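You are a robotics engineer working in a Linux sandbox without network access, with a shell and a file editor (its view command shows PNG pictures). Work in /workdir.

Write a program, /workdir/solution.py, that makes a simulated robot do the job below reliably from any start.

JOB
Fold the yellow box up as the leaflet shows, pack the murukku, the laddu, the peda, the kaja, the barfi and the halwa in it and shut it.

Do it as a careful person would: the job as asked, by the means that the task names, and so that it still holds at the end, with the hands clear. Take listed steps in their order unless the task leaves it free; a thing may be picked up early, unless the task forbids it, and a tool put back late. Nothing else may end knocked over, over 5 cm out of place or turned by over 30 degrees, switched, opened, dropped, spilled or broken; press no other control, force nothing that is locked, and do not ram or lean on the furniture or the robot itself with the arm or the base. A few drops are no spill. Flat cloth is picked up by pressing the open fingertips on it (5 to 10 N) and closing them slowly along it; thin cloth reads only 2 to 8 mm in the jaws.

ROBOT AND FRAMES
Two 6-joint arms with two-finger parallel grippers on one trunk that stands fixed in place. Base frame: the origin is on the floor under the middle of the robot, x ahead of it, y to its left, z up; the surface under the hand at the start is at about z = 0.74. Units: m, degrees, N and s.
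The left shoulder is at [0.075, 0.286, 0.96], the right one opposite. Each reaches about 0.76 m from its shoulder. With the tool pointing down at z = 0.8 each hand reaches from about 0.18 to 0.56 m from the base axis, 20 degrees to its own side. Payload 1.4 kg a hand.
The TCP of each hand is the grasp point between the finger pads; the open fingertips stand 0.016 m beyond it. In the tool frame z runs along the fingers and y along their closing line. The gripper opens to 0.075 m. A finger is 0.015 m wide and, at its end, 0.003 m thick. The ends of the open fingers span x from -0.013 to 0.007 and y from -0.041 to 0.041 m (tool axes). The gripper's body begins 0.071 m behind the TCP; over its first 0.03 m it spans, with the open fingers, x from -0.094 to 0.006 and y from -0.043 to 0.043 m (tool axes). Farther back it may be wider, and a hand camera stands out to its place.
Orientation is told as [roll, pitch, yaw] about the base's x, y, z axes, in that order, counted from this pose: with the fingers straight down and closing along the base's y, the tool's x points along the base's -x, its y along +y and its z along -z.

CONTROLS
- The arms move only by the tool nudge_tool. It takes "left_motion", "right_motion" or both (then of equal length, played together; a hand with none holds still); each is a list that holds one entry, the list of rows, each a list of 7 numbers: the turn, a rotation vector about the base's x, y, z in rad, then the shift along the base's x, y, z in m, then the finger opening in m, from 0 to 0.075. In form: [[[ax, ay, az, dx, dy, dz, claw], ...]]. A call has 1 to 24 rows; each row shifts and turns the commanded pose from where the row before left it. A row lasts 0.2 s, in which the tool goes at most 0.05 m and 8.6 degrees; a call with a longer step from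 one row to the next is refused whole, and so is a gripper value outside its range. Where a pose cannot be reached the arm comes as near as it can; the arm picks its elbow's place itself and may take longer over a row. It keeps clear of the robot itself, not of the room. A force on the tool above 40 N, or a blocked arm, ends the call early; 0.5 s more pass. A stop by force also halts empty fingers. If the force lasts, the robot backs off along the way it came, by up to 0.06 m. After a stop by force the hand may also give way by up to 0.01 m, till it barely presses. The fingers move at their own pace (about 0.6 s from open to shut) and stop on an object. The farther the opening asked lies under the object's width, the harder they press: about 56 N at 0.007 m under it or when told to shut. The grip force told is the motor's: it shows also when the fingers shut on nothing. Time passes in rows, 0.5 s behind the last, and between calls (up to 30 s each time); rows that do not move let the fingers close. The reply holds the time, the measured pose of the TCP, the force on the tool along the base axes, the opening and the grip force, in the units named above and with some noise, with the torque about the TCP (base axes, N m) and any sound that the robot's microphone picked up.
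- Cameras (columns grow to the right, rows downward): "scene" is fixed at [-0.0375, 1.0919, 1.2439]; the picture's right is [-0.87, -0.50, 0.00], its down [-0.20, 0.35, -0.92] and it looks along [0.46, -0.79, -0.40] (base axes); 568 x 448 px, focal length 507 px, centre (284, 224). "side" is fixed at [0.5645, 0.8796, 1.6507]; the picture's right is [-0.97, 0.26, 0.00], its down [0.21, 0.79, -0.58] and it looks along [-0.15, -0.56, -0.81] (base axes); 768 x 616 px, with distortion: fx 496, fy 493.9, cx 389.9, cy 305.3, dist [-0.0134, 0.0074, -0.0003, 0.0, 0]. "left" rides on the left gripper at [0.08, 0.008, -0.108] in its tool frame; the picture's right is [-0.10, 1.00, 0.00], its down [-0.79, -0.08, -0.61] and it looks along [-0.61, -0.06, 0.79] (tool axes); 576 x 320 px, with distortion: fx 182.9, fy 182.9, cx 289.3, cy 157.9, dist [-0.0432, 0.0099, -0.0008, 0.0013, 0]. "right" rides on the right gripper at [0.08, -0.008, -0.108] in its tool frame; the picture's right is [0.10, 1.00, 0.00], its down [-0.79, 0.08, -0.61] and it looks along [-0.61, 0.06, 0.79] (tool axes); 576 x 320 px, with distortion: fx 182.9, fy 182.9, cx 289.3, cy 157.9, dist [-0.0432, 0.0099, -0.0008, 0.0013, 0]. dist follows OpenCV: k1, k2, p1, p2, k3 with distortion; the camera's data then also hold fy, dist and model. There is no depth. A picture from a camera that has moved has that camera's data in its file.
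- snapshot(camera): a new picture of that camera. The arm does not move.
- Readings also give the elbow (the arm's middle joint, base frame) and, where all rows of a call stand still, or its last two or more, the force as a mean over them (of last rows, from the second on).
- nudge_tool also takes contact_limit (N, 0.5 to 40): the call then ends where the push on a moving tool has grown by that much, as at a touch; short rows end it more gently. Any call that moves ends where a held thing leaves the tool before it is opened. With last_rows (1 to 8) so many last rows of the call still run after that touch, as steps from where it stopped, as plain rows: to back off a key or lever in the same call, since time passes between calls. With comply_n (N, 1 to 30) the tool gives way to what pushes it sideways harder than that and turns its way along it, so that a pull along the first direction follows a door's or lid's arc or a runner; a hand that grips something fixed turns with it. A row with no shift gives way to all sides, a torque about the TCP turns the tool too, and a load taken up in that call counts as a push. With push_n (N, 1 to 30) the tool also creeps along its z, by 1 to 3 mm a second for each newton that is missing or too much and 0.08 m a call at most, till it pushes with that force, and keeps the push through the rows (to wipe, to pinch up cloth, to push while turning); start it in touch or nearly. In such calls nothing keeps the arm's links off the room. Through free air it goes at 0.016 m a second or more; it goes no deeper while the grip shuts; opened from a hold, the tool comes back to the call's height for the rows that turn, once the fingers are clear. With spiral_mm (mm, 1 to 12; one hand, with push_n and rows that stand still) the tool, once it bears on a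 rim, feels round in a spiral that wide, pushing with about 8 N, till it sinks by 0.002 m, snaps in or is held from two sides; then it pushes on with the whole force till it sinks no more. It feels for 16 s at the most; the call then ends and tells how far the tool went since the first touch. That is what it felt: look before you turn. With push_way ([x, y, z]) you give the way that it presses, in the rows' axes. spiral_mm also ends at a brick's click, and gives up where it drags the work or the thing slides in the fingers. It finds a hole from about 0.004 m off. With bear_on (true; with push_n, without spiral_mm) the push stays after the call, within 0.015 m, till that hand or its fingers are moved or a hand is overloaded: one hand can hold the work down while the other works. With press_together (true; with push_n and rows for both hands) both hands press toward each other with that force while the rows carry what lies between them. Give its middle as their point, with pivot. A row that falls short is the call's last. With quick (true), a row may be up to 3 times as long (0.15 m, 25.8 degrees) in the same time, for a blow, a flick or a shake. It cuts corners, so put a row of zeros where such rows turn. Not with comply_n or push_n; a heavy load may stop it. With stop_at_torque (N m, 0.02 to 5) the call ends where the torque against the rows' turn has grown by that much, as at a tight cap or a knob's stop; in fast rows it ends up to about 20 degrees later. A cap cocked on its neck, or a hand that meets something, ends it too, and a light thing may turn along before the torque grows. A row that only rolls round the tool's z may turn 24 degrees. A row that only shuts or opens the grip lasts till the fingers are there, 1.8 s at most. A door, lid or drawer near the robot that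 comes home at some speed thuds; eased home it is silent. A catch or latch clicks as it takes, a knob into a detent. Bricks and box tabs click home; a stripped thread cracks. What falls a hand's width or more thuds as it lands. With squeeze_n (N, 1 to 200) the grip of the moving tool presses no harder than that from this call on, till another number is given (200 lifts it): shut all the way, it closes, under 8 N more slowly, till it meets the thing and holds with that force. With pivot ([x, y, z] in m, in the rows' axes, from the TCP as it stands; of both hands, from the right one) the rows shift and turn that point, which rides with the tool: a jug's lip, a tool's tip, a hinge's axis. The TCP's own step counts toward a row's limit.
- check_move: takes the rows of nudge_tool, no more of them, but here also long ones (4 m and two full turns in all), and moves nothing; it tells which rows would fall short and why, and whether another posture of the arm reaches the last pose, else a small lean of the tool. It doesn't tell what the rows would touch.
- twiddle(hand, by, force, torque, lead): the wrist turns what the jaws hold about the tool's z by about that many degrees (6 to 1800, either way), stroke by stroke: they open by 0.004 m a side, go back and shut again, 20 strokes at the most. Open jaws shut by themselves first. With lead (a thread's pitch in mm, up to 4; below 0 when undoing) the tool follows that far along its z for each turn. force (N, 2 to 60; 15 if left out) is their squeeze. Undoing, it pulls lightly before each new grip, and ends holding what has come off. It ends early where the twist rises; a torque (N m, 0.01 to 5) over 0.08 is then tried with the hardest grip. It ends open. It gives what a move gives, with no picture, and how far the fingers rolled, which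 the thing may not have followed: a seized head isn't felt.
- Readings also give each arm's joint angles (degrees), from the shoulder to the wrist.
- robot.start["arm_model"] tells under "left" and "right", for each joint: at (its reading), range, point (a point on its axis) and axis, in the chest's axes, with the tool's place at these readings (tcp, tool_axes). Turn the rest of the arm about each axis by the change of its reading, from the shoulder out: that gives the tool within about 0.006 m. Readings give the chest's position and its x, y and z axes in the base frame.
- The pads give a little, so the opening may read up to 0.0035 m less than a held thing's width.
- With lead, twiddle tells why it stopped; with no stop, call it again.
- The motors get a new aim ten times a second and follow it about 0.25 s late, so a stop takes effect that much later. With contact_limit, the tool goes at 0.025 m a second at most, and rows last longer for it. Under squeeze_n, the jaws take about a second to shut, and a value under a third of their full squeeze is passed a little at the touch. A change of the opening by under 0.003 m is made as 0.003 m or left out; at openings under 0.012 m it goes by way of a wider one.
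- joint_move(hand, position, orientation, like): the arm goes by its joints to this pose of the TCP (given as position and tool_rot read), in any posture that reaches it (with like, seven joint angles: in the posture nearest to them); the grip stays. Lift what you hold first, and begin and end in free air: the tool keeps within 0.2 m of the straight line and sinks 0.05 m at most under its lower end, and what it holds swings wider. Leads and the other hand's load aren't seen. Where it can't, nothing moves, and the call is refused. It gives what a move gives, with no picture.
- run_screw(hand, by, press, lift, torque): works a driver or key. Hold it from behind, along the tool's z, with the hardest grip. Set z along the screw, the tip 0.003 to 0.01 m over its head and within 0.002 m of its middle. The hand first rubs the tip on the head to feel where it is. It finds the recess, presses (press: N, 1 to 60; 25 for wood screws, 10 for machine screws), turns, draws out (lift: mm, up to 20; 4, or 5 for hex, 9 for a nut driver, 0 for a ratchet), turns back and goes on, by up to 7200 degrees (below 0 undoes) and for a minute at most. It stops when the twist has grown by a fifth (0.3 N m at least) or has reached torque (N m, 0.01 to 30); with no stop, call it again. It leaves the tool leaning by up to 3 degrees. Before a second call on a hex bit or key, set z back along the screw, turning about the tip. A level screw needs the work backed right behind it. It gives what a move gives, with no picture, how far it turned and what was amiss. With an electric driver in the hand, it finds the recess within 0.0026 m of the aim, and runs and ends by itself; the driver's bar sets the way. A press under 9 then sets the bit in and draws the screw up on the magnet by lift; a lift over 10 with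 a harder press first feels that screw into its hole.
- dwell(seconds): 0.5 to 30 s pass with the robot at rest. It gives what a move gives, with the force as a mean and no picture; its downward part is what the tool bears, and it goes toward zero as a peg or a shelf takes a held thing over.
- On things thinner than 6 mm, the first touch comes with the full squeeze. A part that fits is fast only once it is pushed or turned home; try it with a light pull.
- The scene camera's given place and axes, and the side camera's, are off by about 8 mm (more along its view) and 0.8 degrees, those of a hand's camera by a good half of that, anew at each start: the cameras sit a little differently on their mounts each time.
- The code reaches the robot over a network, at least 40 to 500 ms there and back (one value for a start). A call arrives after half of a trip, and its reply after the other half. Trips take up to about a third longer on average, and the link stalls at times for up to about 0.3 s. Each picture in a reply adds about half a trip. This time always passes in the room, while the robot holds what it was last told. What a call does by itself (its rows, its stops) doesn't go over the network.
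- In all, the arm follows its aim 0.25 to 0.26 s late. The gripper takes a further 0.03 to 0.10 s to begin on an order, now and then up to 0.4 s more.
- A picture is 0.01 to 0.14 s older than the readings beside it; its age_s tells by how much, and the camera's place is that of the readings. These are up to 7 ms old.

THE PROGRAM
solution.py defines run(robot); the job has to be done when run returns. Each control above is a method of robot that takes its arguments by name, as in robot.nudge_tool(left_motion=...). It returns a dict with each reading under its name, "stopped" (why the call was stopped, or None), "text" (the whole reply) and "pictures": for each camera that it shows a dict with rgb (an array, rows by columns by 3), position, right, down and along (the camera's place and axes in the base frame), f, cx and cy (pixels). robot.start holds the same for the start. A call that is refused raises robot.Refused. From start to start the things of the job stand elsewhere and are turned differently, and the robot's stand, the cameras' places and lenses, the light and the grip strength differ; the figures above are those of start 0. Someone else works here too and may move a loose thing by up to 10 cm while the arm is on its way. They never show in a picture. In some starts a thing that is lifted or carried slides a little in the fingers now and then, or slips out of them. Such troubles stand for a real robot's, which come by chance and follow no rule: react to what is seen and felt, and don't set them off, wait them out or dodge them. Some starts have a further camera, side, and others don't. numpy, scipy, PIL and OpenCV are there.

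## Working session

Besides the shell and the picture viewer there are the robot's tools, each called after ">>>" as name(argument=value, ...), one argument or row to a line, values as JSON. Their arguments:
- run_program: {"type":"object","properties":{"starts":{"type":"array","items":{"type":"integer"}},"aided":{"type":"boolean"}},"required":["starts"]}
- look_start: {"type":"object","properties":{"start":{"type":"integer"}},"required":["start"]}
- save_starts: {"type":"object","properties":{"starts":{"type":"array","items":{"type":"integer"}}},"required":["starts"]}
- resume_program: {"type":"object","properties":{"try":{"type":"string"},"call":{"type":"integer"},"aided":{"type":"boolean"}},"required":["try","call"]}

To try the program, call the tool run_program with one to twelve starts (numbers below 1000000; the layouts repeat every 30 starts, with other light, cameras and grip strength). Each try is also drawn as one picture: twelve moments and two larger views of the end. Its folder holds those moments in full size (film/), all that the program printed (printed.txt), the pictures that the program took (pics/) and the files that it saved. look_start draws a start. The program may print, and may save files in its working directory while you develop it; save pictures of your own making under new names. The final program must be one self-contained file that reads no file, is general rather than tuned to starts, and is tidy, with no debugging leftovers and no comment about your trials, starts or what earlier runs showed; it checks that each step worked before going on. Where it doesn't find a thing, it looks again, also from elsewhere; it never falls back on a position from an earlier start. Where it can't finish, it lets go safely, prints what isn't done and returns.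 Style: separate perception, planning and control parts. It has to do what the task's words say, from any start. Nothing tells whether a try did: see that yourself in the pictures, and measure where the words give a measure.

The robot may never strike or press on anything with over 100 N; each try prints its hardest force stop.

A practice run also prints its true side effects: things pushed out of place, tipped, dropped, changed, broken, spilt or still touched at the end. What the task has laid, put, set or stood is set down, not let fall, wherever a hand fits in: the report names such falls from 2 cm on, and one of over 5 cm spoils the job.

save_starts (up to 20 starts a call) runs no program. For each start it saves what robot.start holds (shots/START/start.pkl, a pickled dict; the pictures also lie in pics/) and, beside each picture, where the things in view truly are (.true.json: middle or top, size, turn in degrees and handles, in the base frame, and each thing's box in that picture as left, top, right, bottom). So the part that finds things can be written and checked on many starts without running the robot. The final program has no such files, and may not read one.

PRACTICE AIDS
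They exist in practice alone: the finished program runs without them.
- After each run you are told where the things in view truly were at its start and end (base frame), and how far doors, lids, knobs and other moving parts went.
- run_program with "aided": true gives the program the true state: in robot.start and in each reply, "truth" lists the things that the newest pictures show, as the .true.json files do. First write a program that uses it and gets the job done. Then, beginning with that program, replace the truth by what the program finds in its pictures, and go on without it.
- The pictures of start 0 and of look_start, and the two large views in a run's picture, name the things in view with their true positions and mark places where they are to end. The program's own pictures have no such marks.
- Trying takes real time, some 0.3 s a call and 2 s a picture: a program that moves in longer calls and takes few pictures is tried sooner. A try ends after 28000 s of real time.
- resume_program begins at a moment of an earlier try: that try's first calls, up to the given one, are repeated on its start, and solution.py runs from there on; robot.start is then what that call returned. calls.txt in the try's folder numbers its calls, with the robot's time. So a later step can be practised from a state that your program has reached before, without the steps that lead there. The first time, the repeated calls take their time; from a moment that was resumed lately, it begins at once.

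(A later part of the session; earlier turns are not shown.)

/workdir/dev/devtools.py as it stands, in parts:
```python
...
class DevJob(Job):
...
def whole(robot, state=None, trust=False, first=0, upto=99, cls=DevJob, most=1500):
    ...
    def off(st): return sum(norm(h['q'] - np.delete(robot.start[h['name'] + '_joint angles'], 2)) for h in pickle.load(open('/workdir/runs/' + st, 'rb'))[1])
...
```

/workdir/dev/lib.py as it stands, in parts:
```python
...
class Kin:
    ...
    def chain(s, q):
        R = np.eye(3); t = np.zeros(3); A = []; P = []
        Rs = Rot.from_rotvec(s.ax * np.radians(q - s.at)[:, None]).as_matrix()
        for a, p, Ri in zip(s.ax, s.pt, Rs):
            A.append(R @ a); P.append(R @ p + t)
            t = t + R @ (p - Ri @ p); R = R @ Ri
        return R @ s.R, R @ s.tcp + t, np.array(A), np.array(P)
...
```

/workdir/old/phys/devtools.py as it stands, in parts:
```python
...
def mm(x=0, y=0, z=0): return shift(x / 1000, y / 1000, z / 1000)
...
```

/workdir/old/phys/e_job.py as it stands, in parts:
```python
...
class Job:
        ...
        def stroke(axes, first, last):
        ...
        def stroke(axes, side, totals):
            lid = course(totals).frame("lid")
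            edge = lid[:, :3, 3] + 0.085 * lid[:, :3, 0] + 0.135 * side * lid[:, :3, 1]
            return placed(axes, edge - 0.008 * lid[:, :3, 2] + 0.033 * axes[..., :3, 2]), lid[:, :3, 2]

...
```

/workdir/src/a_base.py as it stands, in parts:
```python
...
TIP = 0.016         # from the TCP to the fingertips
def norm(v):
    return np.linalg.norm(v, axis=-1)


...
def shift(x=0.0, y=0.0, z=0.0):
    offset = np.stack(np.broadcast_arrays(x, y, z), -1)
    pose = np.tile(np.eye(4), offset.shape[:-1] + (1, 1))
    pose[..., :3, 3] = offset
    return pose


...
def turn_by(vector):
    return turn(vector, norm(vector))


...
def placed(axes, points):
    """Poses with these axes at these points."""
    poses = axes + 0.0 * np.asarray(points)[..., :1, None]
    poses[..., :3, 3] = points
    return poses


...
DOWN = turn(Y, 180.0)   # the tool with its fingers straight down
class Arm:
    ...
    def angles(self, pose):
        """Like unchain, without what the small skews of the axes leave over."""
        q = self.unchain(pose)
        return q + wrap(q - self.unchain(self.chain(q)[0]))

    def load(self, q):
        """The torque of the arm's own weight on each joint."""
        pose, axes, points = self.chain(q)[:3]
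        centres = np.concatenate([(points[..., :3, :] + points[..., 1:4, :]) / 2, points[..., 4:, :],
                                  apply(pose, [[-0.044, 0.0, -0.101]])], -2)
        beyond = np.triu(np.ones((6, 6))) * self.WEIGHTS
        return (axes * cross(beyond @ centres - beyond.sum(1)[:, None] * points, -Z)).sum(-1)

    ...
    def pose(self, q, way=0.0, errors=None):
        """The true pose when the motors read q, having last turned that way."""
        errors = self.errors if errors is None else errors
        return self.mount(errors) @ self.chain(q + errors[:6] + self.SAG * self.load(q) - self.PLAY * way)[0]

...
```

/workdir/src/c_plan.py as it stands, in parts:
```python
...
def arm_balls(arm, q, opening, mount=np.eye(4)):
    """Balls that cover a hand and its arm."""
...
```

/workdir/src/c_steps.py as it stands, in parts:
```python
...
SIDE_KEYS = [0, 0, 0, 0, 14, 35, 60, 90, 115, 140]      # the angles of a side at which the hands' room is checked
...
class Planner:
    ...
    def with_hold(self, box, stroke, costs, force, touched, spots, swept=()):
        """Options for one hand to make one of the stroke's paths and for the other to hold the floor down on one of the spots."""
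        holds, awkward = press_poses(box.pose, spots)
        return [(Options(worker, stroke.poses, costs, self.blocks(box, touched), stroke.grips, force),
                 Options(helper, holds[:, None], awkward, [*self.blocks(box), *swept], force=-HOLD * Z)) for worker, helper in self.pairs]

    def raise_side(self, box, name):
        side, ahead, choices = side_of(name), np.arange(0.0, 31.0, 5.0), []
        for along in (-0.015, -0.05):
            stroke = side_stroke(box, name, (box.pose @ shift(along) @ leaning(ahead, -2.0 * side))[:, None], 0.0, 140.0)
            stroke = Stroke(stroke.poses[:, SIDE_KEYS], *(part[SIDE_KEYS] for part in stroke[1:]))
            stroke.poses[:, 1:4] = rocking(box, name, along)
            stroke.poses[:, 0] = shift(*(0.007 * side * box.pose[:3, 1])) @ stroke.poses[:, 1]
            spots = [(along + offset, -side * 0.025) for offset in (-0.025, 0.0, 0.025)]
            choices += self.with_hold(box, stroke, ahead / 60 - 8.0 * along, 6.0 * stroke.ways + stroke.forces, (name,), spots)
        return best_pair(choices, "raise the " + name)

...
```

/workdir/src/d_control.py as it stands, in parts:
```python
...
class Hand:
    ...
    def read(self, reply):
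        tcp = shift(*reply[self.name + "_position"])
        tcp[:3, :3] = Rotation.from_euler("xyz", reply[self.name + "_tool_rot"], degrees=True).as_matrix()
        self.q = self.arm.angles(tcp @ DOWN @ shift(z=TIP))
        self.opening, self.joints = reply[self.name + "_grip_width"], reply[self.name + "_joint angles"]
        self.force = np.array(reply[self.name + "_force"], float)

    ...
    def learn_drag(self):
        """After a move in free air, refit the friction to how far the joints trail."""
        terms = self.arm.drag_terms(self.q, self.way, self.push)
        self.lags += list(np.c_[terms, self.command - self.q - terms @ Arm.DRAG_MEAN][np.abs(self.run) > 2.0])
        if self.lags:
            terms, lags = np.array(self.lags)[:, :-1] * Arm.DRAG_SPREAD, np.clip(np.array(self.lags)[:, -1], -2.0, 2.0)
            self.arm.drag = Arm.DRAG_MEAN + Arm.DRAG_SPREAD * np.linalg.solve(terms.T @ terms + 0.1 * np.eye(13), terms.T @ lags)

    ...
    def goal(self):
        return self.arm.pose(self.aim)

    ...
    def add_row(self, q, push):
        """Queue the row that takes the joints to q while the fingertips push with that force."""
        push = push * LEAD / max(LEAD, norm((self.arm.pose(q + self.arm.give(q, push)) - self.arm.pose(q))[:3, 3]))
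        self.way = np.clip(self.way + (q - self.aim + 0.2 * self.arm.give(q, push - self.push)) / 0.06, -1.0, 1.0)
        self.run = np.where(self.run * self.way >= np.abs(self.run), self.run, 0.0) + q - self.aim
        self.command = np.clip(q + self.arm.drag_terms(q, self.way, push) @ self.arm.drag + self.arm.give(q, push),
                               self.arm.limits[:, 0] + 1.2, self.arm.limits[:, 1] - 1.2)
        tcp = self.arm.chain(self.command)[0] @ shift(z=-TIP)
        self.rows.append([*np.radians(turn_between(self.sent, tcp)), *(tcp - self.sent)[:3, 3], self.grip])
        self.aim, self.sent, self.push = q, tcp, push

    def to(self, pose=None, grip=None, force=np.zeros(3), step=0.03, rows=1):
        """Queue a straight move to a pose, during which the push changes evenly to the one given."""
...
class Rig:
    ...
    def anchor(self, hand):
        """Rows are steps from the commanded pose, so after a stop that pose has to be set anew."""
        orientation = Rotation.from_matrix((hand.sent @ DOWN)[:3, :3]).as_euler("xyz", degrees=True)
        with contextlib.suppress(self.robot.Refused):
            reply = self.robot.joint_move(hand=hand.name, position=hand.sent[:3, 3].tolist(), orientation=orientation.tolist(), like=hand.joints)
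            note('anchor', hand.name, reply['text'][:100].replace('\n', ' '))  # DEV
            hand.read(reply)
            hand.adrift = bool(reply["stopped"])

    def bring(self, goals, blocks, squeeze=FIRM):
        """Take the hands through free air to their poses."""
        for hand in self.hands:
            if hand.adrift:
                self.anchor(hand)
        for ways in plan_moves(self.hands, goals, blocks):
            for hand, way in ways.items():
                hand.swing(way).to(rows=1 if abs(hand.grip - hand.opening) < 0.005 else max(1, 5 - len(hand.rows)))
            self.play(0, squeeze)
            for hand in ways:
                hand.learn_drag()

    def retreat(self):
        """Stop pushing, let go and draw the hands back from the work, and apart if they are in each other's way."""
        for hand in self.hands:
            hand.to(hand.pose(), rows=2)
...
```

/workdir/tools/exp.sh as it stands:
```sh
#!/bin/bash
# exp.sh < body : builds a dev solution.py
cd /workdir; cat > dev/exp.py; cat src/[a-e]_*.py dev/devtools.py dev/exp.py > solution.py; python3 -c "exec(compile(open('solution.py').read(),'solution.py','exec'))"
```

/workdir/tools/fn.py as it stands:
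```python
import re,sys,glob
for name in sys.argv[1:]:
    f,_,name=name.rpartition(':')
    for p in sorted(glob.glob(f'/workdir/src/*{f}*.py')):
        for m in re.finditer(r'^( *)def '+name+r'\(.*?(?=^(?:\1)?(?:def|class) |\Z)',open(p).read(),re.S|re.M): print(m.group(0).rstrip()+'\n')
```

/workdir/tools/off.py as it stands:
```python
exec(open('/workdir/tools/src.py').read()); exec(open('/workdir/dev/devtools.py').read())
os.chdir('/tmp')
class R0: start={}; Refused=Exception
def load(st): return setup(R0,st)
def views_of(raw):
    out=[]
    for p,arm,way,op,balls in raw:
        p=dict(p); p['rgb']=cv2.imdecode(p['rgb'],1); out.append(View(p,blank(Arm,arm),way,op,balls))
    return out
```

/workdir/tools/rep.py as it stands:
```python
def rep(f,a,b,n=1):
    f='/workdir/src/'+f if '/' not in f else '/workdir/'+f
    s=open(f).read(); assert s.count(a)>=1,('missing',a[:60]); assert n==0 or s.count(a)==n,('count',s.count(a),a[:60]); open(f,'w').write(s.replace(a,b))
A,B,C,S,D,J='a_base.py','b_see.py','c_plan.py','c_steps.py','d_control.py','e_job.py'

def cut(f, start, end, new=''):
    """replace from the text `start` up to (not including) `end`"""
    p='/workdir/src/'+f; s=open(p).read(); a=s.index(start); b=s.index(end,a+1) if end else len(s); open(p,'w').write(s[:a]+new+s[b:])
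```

```bash
cd /workdir && python3 - <<'E'
import pickle,numpy as np,re
f=open('runs/092_start98/raw.pkl','rb')
while True:
    try: n,name,kw,r=pickle.load(f)
    except EOFError: break
    if n in (37,42,47,48,49,51,56,57,58,62,70,77,78,79,80,85,88,89): 
        t=re.sub(r'\s+',' ',r['text']); t=re.sub(r'(left|right|chest)[_ ][a-z_ ]+: (\[.*?\]+|[-\d.]+)','',t)
        print(n,r['right_joint angles'],r['right_position'],r['right_force'],r['stopped'],t.strip()[:150])
E
```

```text
37 [40.1, 22.5, 0.0, 123.7, 17.0, 96.2, 49.0] [0.3179, -0.0632, 0.7928] [-1.6, -6.1, -2.9] None t: 64.3                 right joints allow a turn about the tool's z of: [60.0, -180.0]  , [0.0, 1.0, 0.0], [-0.0002, 0.0, 1.0]]
42 [37.5, 37.7, 0.0, 98.9, 40.8, 88.7, 41.4] [0.3352, -0.0477, 0.7915] [-2.3, -5.2, -1.5] None t: 74.2                 right joints allow a turn about the tool's z of: [70.0, -50.0]  , [0.0, 1.0, 0.0], [-0.0002, 0.0, 1.0]]
47 [39.1, 39.0, 0.0, 94.8, 42.7, 87.7, 43.1] [0.3371, -0.0273, 0.7986] [-2.1, -5.2, 1.1] None t: 84.0                 right joints allow a turn about the tool's z of: [70.0, -40.0]  , [0.0, 1.0, 0.0], [-0.0002, 0.0, 1.0]]
48 [40.6, 42.4, 0.0, 91.2, 45.5, 89.3, 44.4] [0.334, -0.0216, 0.7889] [-2.4, -4.6, 1.6] None t: 85.4                 right joints allow a turn about the tool's z of: [70.0, -20.0]  , [0.0, 1.0, 0.0], [-0.0002, 0.0, 1.0]]
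49 [40.8, 42.8, 0.0, 90.8, 45.4, 89.3, 44.6] [0.3345, -0.0194, 0.7882] [-3.1, -6.9, 2.0] None t: 87.0                 right joints allow a turn about the tool's z of: [70.0, -10.0]  , [0.0, 1.0, 0.0001], [-0.0003, -0.0001, 1.0]]
51 [41.0, 43.0, 0.0, 90.7, 44.5, 88.7, 44.9] [0.3353, -0.0147, 0.7868] [-1.7, -6.7, 1.9] None t: 89.9                 right joints allow a turn about the tool's z of: [70.0, -10.0]  , [0.0, 1.0, 0.0001], [-0.0003, -0.0001, 1.0]]
56 [41.2, 42.5, 0.0, 89.5, 45.8, 88.0, 45.0] [0.3359, -0.0093, 0.7956] [-1.4, -4.4, 2.5] None t: 100.5                 right joints allow a turn about the tool's z of: [70.0, -20.0]  , [0.0, 1.0, 0.0001], [-0.0003, -0.0001, 1.0]]
57 [42.0, 44.9, 0.0, 88.0, 45.8, 89.0, 45.7] [0.3352, -0.0056, 0.7839] [-1.7, -4.4, 3.7] None t: 102.0                 right joints allow a turn about the tool's z of: [70.0, -10.0]  , [0.0, 1.0, 0.0001], [-0.0003, -0.0001, 1.0]]
58 [42.1, 45.2, 0.0, 87.7, 45.8, 89.0, 45.7] [0.3353, -0.0044, 0.7828] [-0.8, -4.6, 6.1] None t: 103.5                 right joints allow a turn about the tool's z of: [70.0, -10.0]  , [0.0, 1.0, 0.0001], [-0.0003, -0.0001, 1.0]]
62 [42.3, 45.7, 0.0, 87.2, 46.0, 89.0, 45.7] [0.3354, -0.0029, 0.7817] [-1.2, -6.9, 5.8] None t: 109.3                   right joints allow a turn about the tool's z of: [70.0, 0.0]  , [0.0, 1.0, 0.0001], [-0.0003, -0.0001, 1.0]]
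70 [42.5, 46.2, 0.0, 86.8, 45.5, 88.8, 46.0] [0.3359, 0.0004, 0.7791] [-1.0, -7.8, 9.2] None t: 119.3                 right joints allow a turn about the tool's z of: [70.0, 0.0]  , [0.0, 1.0, 0.0002], [-0.0004, -0.0002, 1.0]]
77 [42.6, 46.4, 0.0, 86.8, 45.3, 88.8, 46.0] [0.3359, 0.0013, 0.7781] [-0.3, -8.4, 9.6] None t: 128.2                 right joints allow a turn about the tool's z of: [70.0, 0.0]  , [0.0, 1.0, 0.0002], [-0.0004, -0.0002, 1.0]]
78 [33.8, 33.0, 0.0, 101.9, 46.0, 90.2, 36.7] [0.3287, -0.089, 0.811] [1.6, 2.5, -0.8] None t: 131.3                 left joints allow a turn about the tool's z of: [170.0, -70.0] right joints allow a turn about the tool's z of: [80.0, -160.0
79 [33.7, 28.7, 0.0, 98.0, 53.8, 90.2, 36.4] [0.3295, -0.0896, 0.8529] [0.0, 0.2, -1.2] None t: 133.9                 left joints allow a turn about the tool's z of: [170.0, -70.0] right joints allow a turn about the tool's z of: [80.0, -160.0
80 [33.7, 28.7, 0.0, 97.9, 53.9, 90.2, 36.4] [0.3303, -0.0892, 0.8534] [-0.5, 0.1, -0.3] None t: 138.9                 left joints allow a turn about the tool's z of: [110.0, -130.0]  , [0.0, 1.0, 0.0], [0.0, 0.0, 1.0]]
85 [44.2, 42.2, 0.0, 79.8, 53.5, 100.9, 50.4] [0.3655, 0.0003, 0.8317] [-1.7, -2.2, 0.5] None t: 149.2                 right joints allow a turn about the tool's z of: [60.0, -170.0]  , [0.0, 1.0, 0.0], [0.0, 0.0, 1.0]]
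88 [44.4, 49.0, 0.0, 84.9, 43.0, 101.1, 51.1] [0.3613, -0.0029, 0.7614] [1.3, 1.3, 4.3] None t: 152.8                 left joints allow a turn about the tool's z of: [130.0, -110.0] right joints allow a turn about the tool's z of: [60.0, -180.
89 [41.8, 47.6, 0.0, 87.6, 40.5, 99.6, 38.7] [0.3692, -0.0246, 0.7614] [1.1, 3.7, 2.0] None t: 154.6                 left joints allow a turn about the tool's z of: [70.0, -100.0] right joints allow a turn about the tool's z of: [80.0, -160.0
```

```bash
cd /workdir && python3 - <<'E'
exec(open('/workdir/tools/off.py').read())
np.set_printoptions(precision=2)
for st in ('092_start98/state31.pkl','092_start98/state83.pkl','092_start98/state98.pkl','092_start98/state299.pkl','087_start64/state450.pkl'):
    job,rig=load(st); h=rig.hands[1]; print(st[-12:],'drag',h.arm.drag,'lag',h.command-h.q)
job,rig=load('092_start98/state31.pkl'); h=rig.hands[1]; sent=h.sent
f=open('/workdir/runs/092_start98/raw.pkl','rb')
while True:
    try: n,name,kw,r=pickle.load(f)
    except EOFError: break
    if n<=31: continue
    for row in kw.get('right_motion',[[]])[0]:
        row=np.array(row); sent=placed(turn_by(np.degrees(row[:3]))@sent,sent[:3,3]+row[3:6])
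    h.read(r); c=h.arm.angles(sent@shift(z=TIP))
    if n in (32,33,35,36,37,38,42,43,47,48,51,52,56,58,62,70,77,78,79,80,85,88,89,91,94,95,100,104,105,110,116,120,124,125): print(n,name[:5],'lag',c-h.q,'F',h.force,'M',r['right_moment'])
E
grep -n "def drag_terms" -A22 src/a_base.py
```

```text
/state31.pkl drag [0.26 0.44 0.47 0.48 0.93 0.84 0.18 0.16 0.17 0.15 0.19 0.18 0.04] lag [ 0.11 -1.68  0.97 -0.89 -0.79 -0.79]
/state83.pkl drag [0.2  0.4  0.47 0.58 1.06 0.79 0.18 0.13 0.17 0.2  0.21 0.18 0.02] lag [ 0.56  1.16 -0.76 -2.75 -4.73 -0.57]
/state98.pkl drag [ 0.26  0.36  0.45  0.45  1.07  0.79  0.18  0.12  0.17  0.29  0.2   0.18 -0.01] lag [ 0.05  0.62  1.47 -4.85 -4.08 -0.07]
state299.pkl drag [ 0.21  0.01  0.34 -0.3   0.93  0.89  0.18  0.14  0.18  0.78  0.25  0.18 -0.07] lag [ 0.72  1.52  0.84 -3.81 -4.46 -0.7 ]
state450.pkl drag [0.12 0.07 0.32 0.74 0.67 0.83 0.18 0.21 0.25 0.03 0.21 0.18 0.02] lag [ 0.02 -1.53  0.36 -0.37  0.57  0.89]
32 nudge lag [-0.32  1.04 -1.08  0.66 -0.95  0.46] F [-1.  -1.6 -0.1] M [-0.05, -0.05, 0.0]
35 nudge lag [-0.18  2.38  1.21 -2.22  1.3   0.29] F [ 1.5  1.  10.7] M [0.0, -0.08, -0.02]
36 nudge lag [  2.66  -1.62  -3.41 -12.52 -11.     3.46] F [ -1.7 -14.3   0. ] M [-0.18, -0.08, -0.03]
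37 nudge lag [ 0.74 -2.47 -3.15 -5.87 -2.35  1.94] F [-1.6 -6.1 -2.9] M [-0.06, -0.02, 0.01]
38 nudge lag [-0.77 -1.54  0.81  0.77  0.64 -1.03] F [ 1.2  1.6 -0.8] M [0.07, 0.02, 0.01]
42 nudge lag [ 1.15  0.97 -2.12 -1.44 -2.15  1.27] F [-2.3 -5.2 -1.5] M [0.02, 0.0, -0.06]
43 nudge lag [-0.2  -1.6   0.45 -0.24 -0.07 -0.44] F [ 1.6  2.4 -0.5] M [0.02, 0.02, -0.02]
47 nudge lag [ 1.07  1.39 -1.64 -1.97 -1.16  1.19] F [-2.1 -5.2  1.1] M [0.03, -0.02, -0.03]
48 nudge lag [ 0.97  1.45 -1.57 -2.83 -1.63  1.06] F [-2.4 -4.6  1.6] M [0.02, -0.07, -0.02]
51 nudge lag [ 1.15  1.16 -1.37 -6.23 -4.6   1.29] F [-1.7 -6.7  1.9] M [-0.11, 0.0, -0.01]
52 nudge lag [-0.46 -1.56  0.62 -0.73 -0.95 -0.73] F [ 2.2  1.4 -0.4] M [-0.04, 0.02, -0.05]
56 nudge lag [ 0.93  1.74 -1.29 -2.33 -0.58  1.02] F [-1.4 -4.4  2.5] M [-0.02, -0.01, -0.03]
58 nudge lag [ 0.85  2.55 -1.5  -4.09 -0.37  1.13] F [-0.8 -4.6  6.1] M [-0.04, 0.01, 0.0]
62 nudge lag [ 0.87  2.35 -0.79 -5.33 -1.48  1.31] F [-1.2 -6.9  5.8] M [-0.06, -0.04, 0.0]
70 nudge lag [  1.62   3.06   0.03 -10.33  -4.48   2.27] F [-1.  -7.8  9.2] M [-0.13, -0.01, -0.03]
77 nudge lag [  2.44   4.23   0.78 -15.24  -5.92   3.45] F [-0.3 -8.4  9.6] M [-0.15, -0.02, 0.01]
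78 nudge lag [ 0.62 -0.87  2.2  -5.54 -3.24  0.29] F [ 1.6  2.5 -0.8] M [0.01, 0.03, -0.02]
79 nudge lag [ 0.71 -0.76  0.64 -4.39 -3.2   0.57] F [ 0.   0.2 -1.2] M [-0.01, -0.04, -0.03]
80 nudge lag [ 0.73 -0.77  0.8  -4.4  -3.18  0.6 ] F [-0.5  0.1 -0.3] M [-0.03, -0.02, 0.0]
85 nudge lag [ 1.06  1.66  0.21 -4.41 -0.56  1.2 ] F [-1.7 -2.2  0.5] M [0.04, 0.01, 0.0]
88 nudge lag [ 1.05  2.78  1.92 -4.52 -0.73  0.61] F [1.3 1.3 4.3] M [0.0, 0.07, 0.04]
89 nudge lag [-0.12  0.63  2.48 -4.86 -0.96 -0.79] F [1.1 3.7 2. ] M [-0.01, 0.01, -0.03]
91 nudge lag [ 1.14 -0.28 -0.15 -5.45 -2.68  1.22] F [ 0.5 -0.4 -0.3] M [-0.07, -0.02, -0.01]
94 nudge lag [ 0.4  -0.99  0.16 -3.75 -1.72 -0.17] F [-0.6  1.  -1.5] M [0.02, 0.0, -0.01]
95 nudge lag [-0.24  0.54  1.81 -5.04 -4.54 -0.41] F [ 1.4  1.6 -0.5] M [-0.04, 0.0, -0.05]
100 nudge lag [ 0.53  1.72 -0.3  -2.61 -1.85  1.65] F [-1.9 -1.5 -0.7] M [0.01, -0.01, -0.01]
104 nudge lag [ 1.32  1.68  0.96 -5.12 -2.53  1.61] F [-2.1 -1.7 -0.2] M [0.02, -0.02, -0.02]
105 nudge lag [ 1.25  1.97  0.16 -4.45 -3.14  1.46] F [-1.8 -1.9 -0.3] M [-0.02, -0.03, 0.04]
110 nudge lag [ 1.28  2.    0.34 -6.04 -2.93  1.8 ] F [-2.2 -2.1  0.6] M [0.02, -0.02, 0.05]
116 nudge lag [ 1.25  2.06  0.17 -5.72 -2.68  1.48] F [-2.2 -1.7 -0.1] M [-0.04, 0.0, 0.01]
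120 nudge lag [ 1.27  2.25  0.51 -5.85 -2.64  1.61] F [-0.2 -1.3  1.1] M [-0.02, 0.0, 0.04]
124 nudge lag [ 1.1   2.54  0.93 -6.2  -2.94  1.6 ] F [-0.8 -0.8  1.8] M [-0.04, -0.02, 0.03]
125 nudge lag [ 0.62 -0.78  2.05 -5.35 -2.71  0.26] F [1.7 1.8 0.1] M [-0.03, 0.02, -0.03]
190:    def drag_terms(self, q, way, force):
191-        """How far each joint trails its command, per unit of each of the figures in DRAG_MEAN."""
192-        load, degrees = self.load(q), np.degrees(1.0 / self.STIFFNESS)
193-        return np.c_[np.diag(way), np.diag(way * np.abs(load - self.torques(q, force)) * degrees), -load * degrees]
194-
195-    def mount(self, errors):
196-        return shift(*(self.points[0] + errors[6:9])) @ turn_by([*errors[9:11], 0.0]) @ shift(*-self.points[0])
197-
198-    def pose(self, q, way=0.0, errors=None):
199-        """The true pose when the motors read q, having last turned that way."""
200-        errors = self.errors if errors is None else errors
201-        return self.mount(errors) @ self.chain(q + errors[:6] + self.SAG * self.load(q) - self.PLAY * way)[0]
202-
203-    def camera(self, q, way=0.0, errors=None):
204-        """The true pose of the hand's camera."""
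205-        errors = self.errors if errors is None else errors
206-        return self.pose(q, way, errors) @ placed(turn_by(errors[14:]) @ self.eye, self.eye[:3, 3] + errors[11:14])
207-
208-    def solve(self, pose):
209-        """What the motors read when the tool truly has this pose."""
210-        q = self.angles(inverse(self.mount(self.errors)) @ pose) - self.errors[:6]
211-        return q - self.SAG * self.load(q)
212-
```

```bash
cd /workdir && python3 - <<'E'
import re,glob,numpy as np
allE=[]
for f in sorted(glob.glob('runs/08[7]_*/log.txt'))+['runs/092_start98/log.txt']:
    out=[];plan=''; b=[]
    for l in open(f):
        if l.startswith('PLAN raise the') : plan=l.split()[3][0]+l.split()[-1]
        if l.startswith('PLAN bent'): b.append(plan+':'+l.split()[2]+'/'+l.split()[-1])
        if ' bring ' in l:
            for m in re.finditer(r' ([lr]) \S+ e (\S+)',l):
                e=np.linalg.norm([float(x) for x in m[2].split(',')]); allE.append(e)
                if e>10: out.append(f'{l.split()[0][1:]}{m[1]}:{e:.0f}')
    print(f[5:16],' '.join(b),'|',' '.join(out[:22]))
print(np.percentile(allE,[50,75,90,95,99]))
E
sed -n '/^class Postures/,/^def plan_moves/p' src/c_plan.py; python3 tools/fn.py with_hold
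```

```text
087_start60 r28:160/156 l33:161/156 | 428r:10 436r:11
087_start62 r28:160/156 l36:159/156 | 450r:12
087_start64 r23:158/156 l26:157/156 | 470r:12
087_start66 r26:159/156 l23:158/156 | 274r:15 344r:10 443r:12
087_start69 r29:159/156 l31:157/156 | 
087_start70 r44:159/156 l25:160/156 | 399r:11 489r:15
087_start72 r25:160/156 l28:160/156 | 
087_start73 r25:159/156 l30:159/156 | 
087_start75 r25:160/156 l32:159/156 l31:161/162 | 522r:14
087_start78  | 
087_start80 r51:158/156 l44:159/156 | 47r:12
087_start84  | 21r:11
092_start98 r25:146/156 r27:167/166 r31:173/172 r25:170/172 r28:172/172 r55:168/172 r34:171/172 | 81r:22 85r:23 95r:18 100r:19 128r:23 132r:19 162r:22 166r:19 196r:21 200r:20 227r:19 231r:18 263r:18 267r:19 297r:19 303r:18
[ 2.82842712  3.74165739  5.38516481  6.70820393 15.29705854]
class Postures:
    """A batch of postures of one arm, both as it truly stands and as the robot takes it to be commanded."""

    def __init__(self, arm, q, opening=0.0, force=np.zeros(3)):
        command = q + arm.give(q, force)
        self.true = arm_balls(arm, q + arm.errors[:6] + arm.SAG * arm.load(q), opening, arm.mount(arm.errors))
        self.told = arm_balls(arm, command, opening)
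        self.room = np.minimum(np.minimum(arm.room(q), arm.room(command)), np.minimum(q[..., 2] - 24.0, q[..., 1] + 60.0))

    def slack(self, blocks):
        """Free space in m round each posture. A degree to a joint's limit counts as a millimetre."""
        hand = self.told[..., :-12, :]
        own = norm(hand[..., None, :3] - self.told[..., None, -5:, :3]) - hand[..., 3:] - 0.036
        gaps = [(self.room[..., None] - 3.0) / 1000, own.min(-1), STAND.gaps(hand) - 0.016,
                STAND.gaps(self.true[..., :-12, :]), np.where(self.true[..., 3] > 0.0065, self.true[..., 2] - self.true[..., 3] - TABLE_Z, 1.0)]
        return functools.reduce(np.minimum, [gap.min(-1) for gap in gaps + [block.gaps(self.true) for block in blocks]])

    def slack_to(self, other):
        return np.minimum(ball_gaps(self.true, other.true), ball_gaps(self.told, other.told) - 0.005).min(-1)

    def __getitem__(self, which):
        part = copy.copy(self)
        part.true, part.told, part.room = self.true[which], self.told[which], self.room[which]
        return part


def leaning(ahead=0.0, left=0.0, yaw=0.0):
    """Tool axes with the fingers pointing down, and ahead and to the left by these angles."""
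    return turn(X, left) @ turn(-Y, ahead) @ turn(Z, yaw) @ DOWN


def tilted(pose, angle):
    """The box's pose when it is tilted back over the foot of its front wall."""
    return pose @ shift(-0.088) @ turn(-Y, angle) @ shift(0.088)


def merit(slack, enough=0.015):
    return np.where(slack > 0.0, np.sqrt(np.clip(slack / enough, 0.0, 1.0)), -np.inf)


def finger_corners(height):
    """The corners of the shut fingers at some height above the point between their tips."""
    x, y = grid((-1.0, 1.0), (-1.0, 1.0))
    height = np.asarray(height)[..., None] + 0.0 * x
    return np.stack([0.006 * x - 0.65 * height * (x < 0.0), y * (0.004 + 0.2 * height), -height], -1)


def bulge(axes, way, height=0.0):
    """How far the shut fingers stand out that way from the point between their tips, at some height above it."""
    return ((np.asarray(way)[..., None, :] @ axes[..., :3, :3]) * finger_corners(height)).sum(-1).max(-1)[..., None]


class Options:
    """Ways in which a hand could do one thing: paths of poses, rated by the free space round them."""

    def __init__(self, hand, paths, costs, blocks, opening=0.0, force=np.zeros(3), keep=150):
        count = paths.shape[1]
        some = np.arange(count) if count < 20 else np.linspace(0, count - 1, 9).round().astype(int)
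        q = hand.arm.solve(paths[:, some])
        reached = np.flatnonzero(hand.arm.room(q).min(1) > 3.0)
        postures = Postures(hand.arm, q[reached], np.broadcast_to(opening, count)[some], np.broadcast_to(force, (count, 3))[some])
        scores = merit(postures.slack(blocks).min(1)) - costs[reached] - hand.variety * DICE.random(len(reached))
        order = np.argsort(-scores)[:min(keep, np.isfinite(scores).sum())]
        self.hand, self.numbers, self.scores, self.postures = hand, reached[order], scores[order], postures[order]
        self.paths = paths[self.numbers]
        if os.environ.get('OPT'): print(hand.name, 'paths', len(paths), np.isfinite(costs).sum(), 'reached', len(reached), np.isfinite(costs[reached]).sum(), 'free', len(order), (postures.slack(blocks)[postures.slack(blocks).min(1).argmax()] * 1000).round() if len(reached) else q[hand.arm.room(q).min(1).argmax()][[0, -1]], file=sys.stdout)  # DEV


def best_one(choices, task):
    """The path that rates best among these options, under its hand."""
    best = max(choices, key=lambda options: options.scores.max(initial=-np.inf))
    if not len(best.scores):
        raise Failure("no hand has room to " + task)
    note(task, best.hand.name[0], best.numbers[0], round(best.scores[0], 2))  # DEV
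    return {best.hand: best.paths[0]}


def best_pair(choices, task):
    """Of pairs of options for the two hands, the two paths that go best together, each under its hand."""
    best, top = None, -np.inf
    for first, second in choices:
        for k, score in enumerate(first.scores[:25] if len(second.scores) else ()):
            if score + second.scores[0] + 1.0 <= top:
                break
            crossed = np.maximum(first.hand.side * (second.paths[:, 0, 1, 3] - first.paths[k, 0, 1, 3]), 0.0)
            totals = score + second.scores + merit(second.postures.slack_to(first.postures[k]).min(1), 0.025) - 10.0 * crossed
            if totals.max() > top:
                best, top = ((first, k), (second, totals.argmax())), totals.max()
    if best is None:
        raise Failure("the hands have no room to " + task)
    note(task, *[f'{o.hand.name[0]}{o.numbers[k]}:{o.scores[k]:.2f}' for o, k in best], f'gap {best[0][0].postures[best[0][1]].slack_to(best[1][0].postures[best[1][1]]).min() * 1000:.0f}')  # DEV
    return {options.hand: options.paths[k] for options, k in best}


def press_poses(pose, spots):
    """Poses of shut fingers that stand on these spots of the flat card, and how awkward each is."""
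    ahead, left, yaw = grid((0, 12, 22, 32, 42), (-46, -38, -27, -14, 0, 14, 27, 38, 46), (-95, -68, -48, -28, 0, 28, 48, 68, 95))
    axes = (pose @ leaning(ahead, left, yaw))[:, None]
    points = apply(pose, np.c_[spots, np.full(len(spots), CARD)])
    poses = placed(axes, points + bulge(axes, -Z) * Z).reshape(-1, 4, 4)
    return poses, 0.8 * (1.0 + poses[:, 2, 2]) + np.repeat(np.abs(yaw), len(spots)) / 2000


def pinch_poses(spots, ways):
    """In a panel's frame, poses of jaws round it: their tips at one of the spots and pointing one of the ways."""
    spot, way, flip = grid(range(len(spots)), ways, (0, 180))
    r, t = np.array(spots)[spot.astype(int)].T
    return shift(r, t) @ turn(Z, way) @ turn(Y, 90.0) @ turn(Z, 90.0 + flip)


def route(arm, start, goal, opening, blocks, other, margin):
    """Joint angles of a free way from start to goal, or None."""
    def raised(q, heights):
        return arm.solve(shift(z=heights) @ arm.pose(q))

    def slack(q):
        postures = Postures(arm, q, opening)
        return np.minimum(postures.slack(blocks), postures.slack_to(other))

    if Postures(arm, goal, opening).slack_to(other) < margin:
        return None
    heights = grid((0.0, 0.04, 0.09, 0.15), (0.0, 0.04, 0.09, 0.15))
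    corners = np.stack([raised(start, heights[0]), raised(goal, heights[1])], 1)
    detours = np.tile(corners, (8, 1, 1)) + DICE.normal(0.0, 15.0, (8 * len(corners), 1, 6))
    parts = np.linspace(0.0, 1.0, 10)[:, None]
    for vias in (corners, detours):
        ways = np.concatenate([np.broadcast_to(start, vias[:, :1].shape), vias, np.broadcast_to(goal, vias[:, :1].shape)], 1)
        q = (ways[:, :-1, None] * (1 - parts) + ways[:, 1:, None] * parts).reshape(len(ways), -1, 6)
        ends = [slack(end) - 0.003 + 0.0007 * norm(q - end) for end in (start, goal)]
        spare = (slack(q) - np.minimum(0.012, np.minimum(*ends))).min(1)
        score = np.where(spare > margin / 3 - 0.006, 10000 * np.minimum(spare, 0.002) - norm(np.diff(ways, axis=1)).sum(1), -np.inf)
        if np.isfinite(score.max()):
            return ways[score.argmax(), 1:]
    return None


def plan_moves(hands, goals, blocks):
    def with_hold(self, box, stroke, costs, force, touched, spots, swept=()):
        """Options for one hand to make one of the stroke's paths and for the other to hold the floor down on one of the spots."""
        holds, awkward = press_poses(box.pose, spots)
        return [(Options(worker, stroke.poses, costs, self.blocks(box, touched), stroke.grips, force),
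                 Options(helper, holds[:, None], awkward, [*self.blocks(box), *swept], force=-HOLD * Z)) for worker, helper in self.pairs]
```

```bash
cd /workdir && python3 tools/fn.py arm_balls; grep -n "^PIN\|^HOLD\|HOLD, \|SIDE_KEYS =" src/*.py; cat > /tmp/guard.py <<'E'
exec(open('/workdir/tools/off.py').read())
import re,sys,glob
np.set_printoptions(precision=1)
def scan(d,show=()):
    st=min(int(x[5:-4]) for x in os.listdir('/workdir/runs/'+d) if x.startswith('state'))
    job,rig=load(f'{d}/state{st}.pkl'); sent={h:h.sent for h in rig.hands}; f=open(f'/workdir/runs/{d}/raw.pkl','rb'); out=[]
    while True:
        try: n,name,kw,r=pickle.load(f)
        except EOFError: break
        if n<=st: continue
        short=''.join(r[k] for k in r if 'out of reach' in k)
        for h in rig.hands:
            for row in kw.get(h.name+'_motion',[[]])[0]:
                row=np.array(row); sent[h]=placed(turn_by(np.degrees(row[:3]))@sent[h],sent[h][:3,3]+row[3:6]); h.grip=row[6]
            h.read(r)
            if r['stopped']: sent[h]=h.arm.chain(h.q)[0]@shift(z=-TIP)
            if name=='joint_move' and kw['hand']==h.name:
                sent[h]=shift(*kw['position']); sent[h][:3,:3]=Rotation.from_euler('xyz',kw['orientation'],degrees=True).as_matrix(); sent[h]=sent[h]@DOWN
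        B=[arm_balls(h.arm,h.arm.angles(sent[h]@shift(z=TIP)),h.grip) for h in rig.hands]
        G=norm(B[0][:,None,:3]-B[1][None,:,:3])-B[0][:,None,3]-B[1][None,:,3]; k=np.unravel_index(G.argmin(),G.shape)
        out.append((n,G.min()*1000,k,short[:60] if 'other' in short else ''))
    return out
if __name__=='__main__':
    print([(n,round(g),k) for n,g,k,s in scan('092_start98') if n in (36,42,47,48,49,51,56,57,58,60,62,64,66,70,77)])
    for d in sorted(glob.glob('/workdir/runs/087_*')):
        d=d.split('/')[-1]
        if d.endswith('78'): continue
        print(d[-2:],[(n,round(g),k,'SHORT'*bool(s)) for n,g,k,s in scan(d) if g<8 or s][:14])
E
python3 /tmp/guard.py | sed "s/, '')/)/g; s/, /,/g"
```

```text
def arm_balls(arm, q, opening, mount=np.eye(4)):
    """Balls that cover a hand and its arm."""
    pose, _, points, links = arm.chain(q)
    gripper = gripper_balls(np.broadcast_to(opening, q.shape[:-1]))
    parts = np.linspace(0.0, 1.0, 6)[:, None]
    centres = [apply(pose, gripper[..., :3]), apply(links[..., 3, :, :], arm.points[4] + [[0, 0, 0.026], [-0.04, 0, 0.026]]),
               points[..., 3:4, :] * (1 - parts) + points[..., 2:3, :] * parts,
               points[..., 2:3, :] * (1 - parts) + points[..., 1:2, :] * parts]
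    centres = apply(mount, np.concatenate(centres, -2))
    radii = np.r_[FINGER[:, 3], FINGER[:, 3], PALM[:, 3], 0.037, 0.03, [0.04] * 6, [0.044] * 6]
    return np.concatenate([centres, np.broadcast_to(radii[:, None], centres.shape[:-1] + (1,))], -1)

src/c_steps.py:6:HOLD, PIN = 15.0, 18.0      # N with which one hand holds the floor down, and against a hard push
src/c_steps.py:7:SIDE_KEYS = [0, 0, 0, 0, 14, 35, 60, 90, 115, 140]      # the angles of a side at which the hands' room is checked
[(36,39,(38,10)),(42,52,(51,50)),(47,47,(52,50)),(48,30,(52,50)),(49,27,(52,50)),(51,23,(52,50)),(56,34,(52,50)),(57,25,(52,50)),(58,23,(52,50)),(60,22,(52,50)),(62,22,(52,50)),(64,19,(52,50)),(66,17,(52,50)),(70,13,(52,50)),(77,8,(52,50))]
60 []
62 [(379,6,(47,50))]
64 [(386,7,(47,50))]
66 [(86,8,(49,48)),(87,7,(49,48)),(88,6,(49,48)),(89,4,(49,48)),(90,3,(49,48))]
69 []
70 []
72 [(86,7,(49,49))]
73 []
75 [(85,7,(51,50)),(86,6,(51,50)),(87,5,(51,50)),(88,4,(51,50)),(89,3,(51,50)),(90,2,(51,50)),(91,1,(51,50))]
80 [(180,6,(58,50),'SHORT'),(181,6,(58,50))]
84 []
```

```bash
cd /workdir && python3 tools/plans.py rs,ls 087 2>&1 | tail -30 | cut -c1-200 > /tmp/before.txt; python3 - <<'E'
exec(open('/workdir/tools/rep.py').read())
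rep(S,'''            choices += self.with_hold(box, stroke, ahead / 60 - 8.0 * along, 6.0 * stroke.ways + stroke.forces, (name,), spots)''',
'''            pushes = np.where(np.array(SIDE_KEYS) < 130, 6.0, 15.0)[:, None] * stroke.ways
            choices += self.with_hold(box, stroke, ahead / 60 - 8.0 * along, stroke.forces + pushes, (name,), spots)''')
rep(D,'''        self.aim, self.sent, self.push = q, tcp, push
''','''        self.aim, self.sent, self.push = q, tcp, push
        self.adrift |= norm(push) > 5.0
''')
rep(D,'''        """Rows are steps from the commanded pose, so after a stop that pose has to be set anew."""''',
'''        """Rows are steps from the commanded pose, so that pose is set anew wherever the robot may have changed it."""''')
rep(D,'''            for hand in ways:
                hand.learn_drag()
''','''            for hand in ways:
                if norm(hand.arm.pose(hand.q)[:3, 3] - hand.goal()[:3, 3]) > 0.01:
                    self.anchor(hand)
                else:
                    hand.learn_drag()
''')
E
python3 tools/plans.py rs,ls 087 2>&1 | tail -30 | cut -c1-200 > /tmp/after.txt; paste -d'\n' /tmp/before.txt /tmp/after.txt | head -50
tools/exp.sh <<'E'
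def run(robot): whole(robot, most=1100, trust=True, upto=2)
E
```

```text
===== rs
===== rs
087_60 0  365,132,0 r0:0.47 l98:0.96 gap 28 | was r0:0.47 l98:0.96 gap 28 1s
087_60 0  365,132,0 r0:0.47 l68:0.91 gap 38 | was r0:0.47 l98:0.96 gap 28 0s
087_62 0  347,184,0 r0:0.75 l96:0.96 gap 31 | was r1:0.73 l96:0.96 gap 35 0s
087_62 0  347,184,0 r0:0.75 l97:0.96 gap 23 | was r1:0.73 l96:0.96 gap 35 0s
087_64 0  347,188,0 r0:0.50 l343:0.94 gap 26 | was r3:0.61 l100:0.95 gap 23 0s
087_64 0  347,188,0 r1:0.51 l66:0.91 gap 25 | was r3:0.61 l100:0.95 gap 23 0s
087_66 0  347,188,0 r0:0.58 l66:0.91 gap 33 | was r1:0.49 l344:0.94 gap 25 0s
087_66 0  347,188,0 r0:0.58 l71:0.90 gap 28 | was r1:0.49 l344:0.94 gap 25 0s
087_69 1  365,140,0 r0:0.67 l98:0.96 gap 26 | was r0:0.67 l98:0.96 gap 26 1s
087_69 1  365,140,0 r0:0.67 l66:0.91 gap 30 | was r0:0.67 l98:0.96 gap 26 1s
087_70 2  362,244,0 r5:0.03 l97:0.96 gap 20 | was r5:-0.87 l66:0.90 gap 32 1s
087_70 2  362,244,0 r4:-0.10 l95:0.98 gap 12 | was r5:-0.87 l66:0.90 gap 32 1s
087_72 0  365,44,0 r0:0.85 l99:0.95 gap 25 | was r0:0.88 l100:0.95 gap 31 1s
087_72 0  365,44,0 r0:0.85 l342:0.94 gap 30 | was r0:0.88 l100:0.95 gap 31 0s
087_73 0  365,36,0 r0:0.70 l99:0.95 gap 25 | was r0:0.70 l99:0.95 gap 25 0s
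087_73 0  365,36,0 r0:0.70 l99:0.95 gap 25 | was r0:0.70 l99:0.95 gap 25 0s
087_75 0  365,44,0 r0:0.88 l98:0.96 gap 26 | was r0:0.88 l98:0.96 gap 26 1s
087_75 0  365,44,0 r0:0.88 l340:0.95 gap 25 | was r0:0.88 l98:0.96 gap 26 0s
087_80 0  347,224,5 r3:0.63 l340:0.95 gap 29 | was r4:-0.23 l67:0.91 gap 36 1s
087_80 0  347,224,5 r3:0.19 l67:0.91 gap 28 | was r4:-0.23 l67:0.91 gap 36 0s
087_84 0  347,236,0 r3:0.22 l67:0.91 gap 27 | was r4:0.14 l96:0.96 gap 12 1s
087_84 4  377,236,0 r4:0.14 l95:0.98 gap 9 | was r4:0.14 l96:0.96 gap 12 2s
===== ls
===== ls
087_60 0* 359,134,-1 l0:0.88 r389:0.95 gap 33 | was l0:0.88 r389:0.95 gap 33 0s
087_60 0* 359,134,-1 l0:0.88 r422:0.88 gap 25 | was l0:0.88 r389:0.95 gap 33 0s
087_62 0* 371,194,0 l0:0.88 r388:0.95 gap 36 | was l0:0.88 r388:0.95 gap 36 0s
087_62 0* 371,194,0 l0:0.88 r422:0.88 gap 26 | was l0:0.88 r388:0.95 gap 36 0s
087_64 0* 365,194,11 l0:0.46 r388:0.95 gap 26 | was l0:0.46 r388:0.95 gap 26 0s
087_64 0* 365,194,11 l0:0.46 r672:0.81 gap 27 | was l0:0.46 r388:0.95 gap 26 0s
087_66 0* 366,191,-4 l0:0.88 r422:0.88 gap 23 | was l0:0.88 r422:0.88 gap 23 0s
087_66 0* 366,191,-4 l0:0.88 r419:0.80 gap 29 | was l0:0.88 r422:0.88 gap 23 0s
087_69 0* 367,139,2 l0:0.88 r389:0.95 gap 31 | was l0:0.88 r389:0.95 gap 31 0s
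087_69 0* 367,139,2 l0:0.88 r388:0.95 gap 23 | was l0:0.88 r389:0.95 gap 31 0s
087_70 0* 354,244,2 l0:0.68 r388:0.94 gap 25 | was l0:0.68 r388:0.94 gap 25 0s
087_70 0* 354,244,2 l0:0.68 r429:0.85 gap 24 | was l0:0.68 r388:0.94 gap 25 0s
087_72 0* 356,45,2 l0:0.88 r388:0.95 gap 28 | was l0:0.88 r388:0.95 gap 28 0s
087_72 0* 356,45,2 l0:0.88 r421:0.88 gap 28 | was l0:0.88 r388:0.95 gap 28 0s
087_73 0* 367,37,0 l0:0.88 r388:0.95 gap 30 | was l0:0.88 r388:0.95 gap 30 0s
087_73 0* 367,37,0 l0:0.88 r388:0.95 gap 26 | was l0:0.88 r388:0.95 gap 30 0s
087_75 0* 366,59,2 l0:0.88 r388:0.95 gap 32 | was l0:0.88 r388:0.95 gap 32 0s
087_75 0* 366,59,2 l0:0.88 r388:0.95 gap 24 | was l0:0.88 r388:0.95 gap 32 0s
087_80 0  365,260,10 l0:0.04 r387:0.91 gap 30 | was l0:0.87 r453:0.78 gap 37 0s
087_80 0  365,260,10 l0:0.04 r875:0.80 gap 25 | was l0:0.87 r453:0.78 gap 37 0s
```

```bash
cd /workdir && sed -i 's/< 130, 6.0, 15.0)/< 130, 6.0, 10.0)/' src/c_steps.py && python3 tools/plans.py rs,ls 087 2>&1 | cut -d'|' -f1 | paste - - ; python3 tools/plans.py rs 092 2>&1 | cut -c1-100
```

```text
===== rs	087_60 0  365,132,0 r0:0.47 l340:0.95 gap 27 
087_62 0  347,184,0 r0:0.75 l96:0.96 gap 25 	087_64 0  347,188,0 r1:0.51 l66:0.91 gap 32 
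087_66 0  347,188,0 r0:0.58 l66:0.91 gap 27 	087_69 1  365,140,0 r0:0.67 l342:0.94 gap 31 
087_70 2  362,244,0 r4:-0.09 l97:0.96 gap 16 	087_72 0  365,44,0 r0:0.85 l100:0.95 gap 25 
087_73 0  365,36,0 r0:0.70 l99:0.95 gap 25 	087_75 0  365,44,0 r0:0.88 l340:0.95 gap 25 
087_80 0  347,224,5 r3:0.49 l67:0.91 gap 32 	087_84 0  347,236,0 r3:-0.11 l67:0.91 gap 27 
===== ls	087_60 0* 359,134,-1 l0:0.88 r389:0.95 gap 28 
087_62 0* 371,194,0 l0:0.88 r388:0.95 gap 29 	087_64 0* 365,194,11 l0:0.46 r632:0.91 gap 25 
087_66 0* 366,191,-4 l0:0.88 r419:0.80 gap 37 	087_69 0* 367,139,2 l0:0.88 r389:0.95 gap 30 
087_70 0* 354,244,2 l0:0.68 r421:0.88 gap 23 	087_72 0* 356,45,2 l0:0.88 r388:0.95 gap 28 
087_73 0* 367,37,0 l0:0.88 r388:0.95 gap 30 	087_75 0* 366,59,2 l0:0.88 r388:0.95 gap 31 
087_80 0  365,260,10 l0:0.04 r420:0.88 gap 27 	
===== rs
092_98 0* 364,57,-6 r0:0.88 l100:0.95 gap 28 | was r0:0.88 l98:0.96 gap 25 1s
```

```bash
cd /workdir && cp -r src old/ctx18b
tools/exp.sh <<'E'
def run(robot): whole(robot, most=1100, trust=True)
E
timeout 500 python3 tools/dry.py 20 2>&1 | tail -3 | cut -c1-200
```

```text
20 calls 380 t 813 cpu 69 347,236,0 365,236,0 420,204,5 365,204,5 468,204,5 365,224,0 340,184,0
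```

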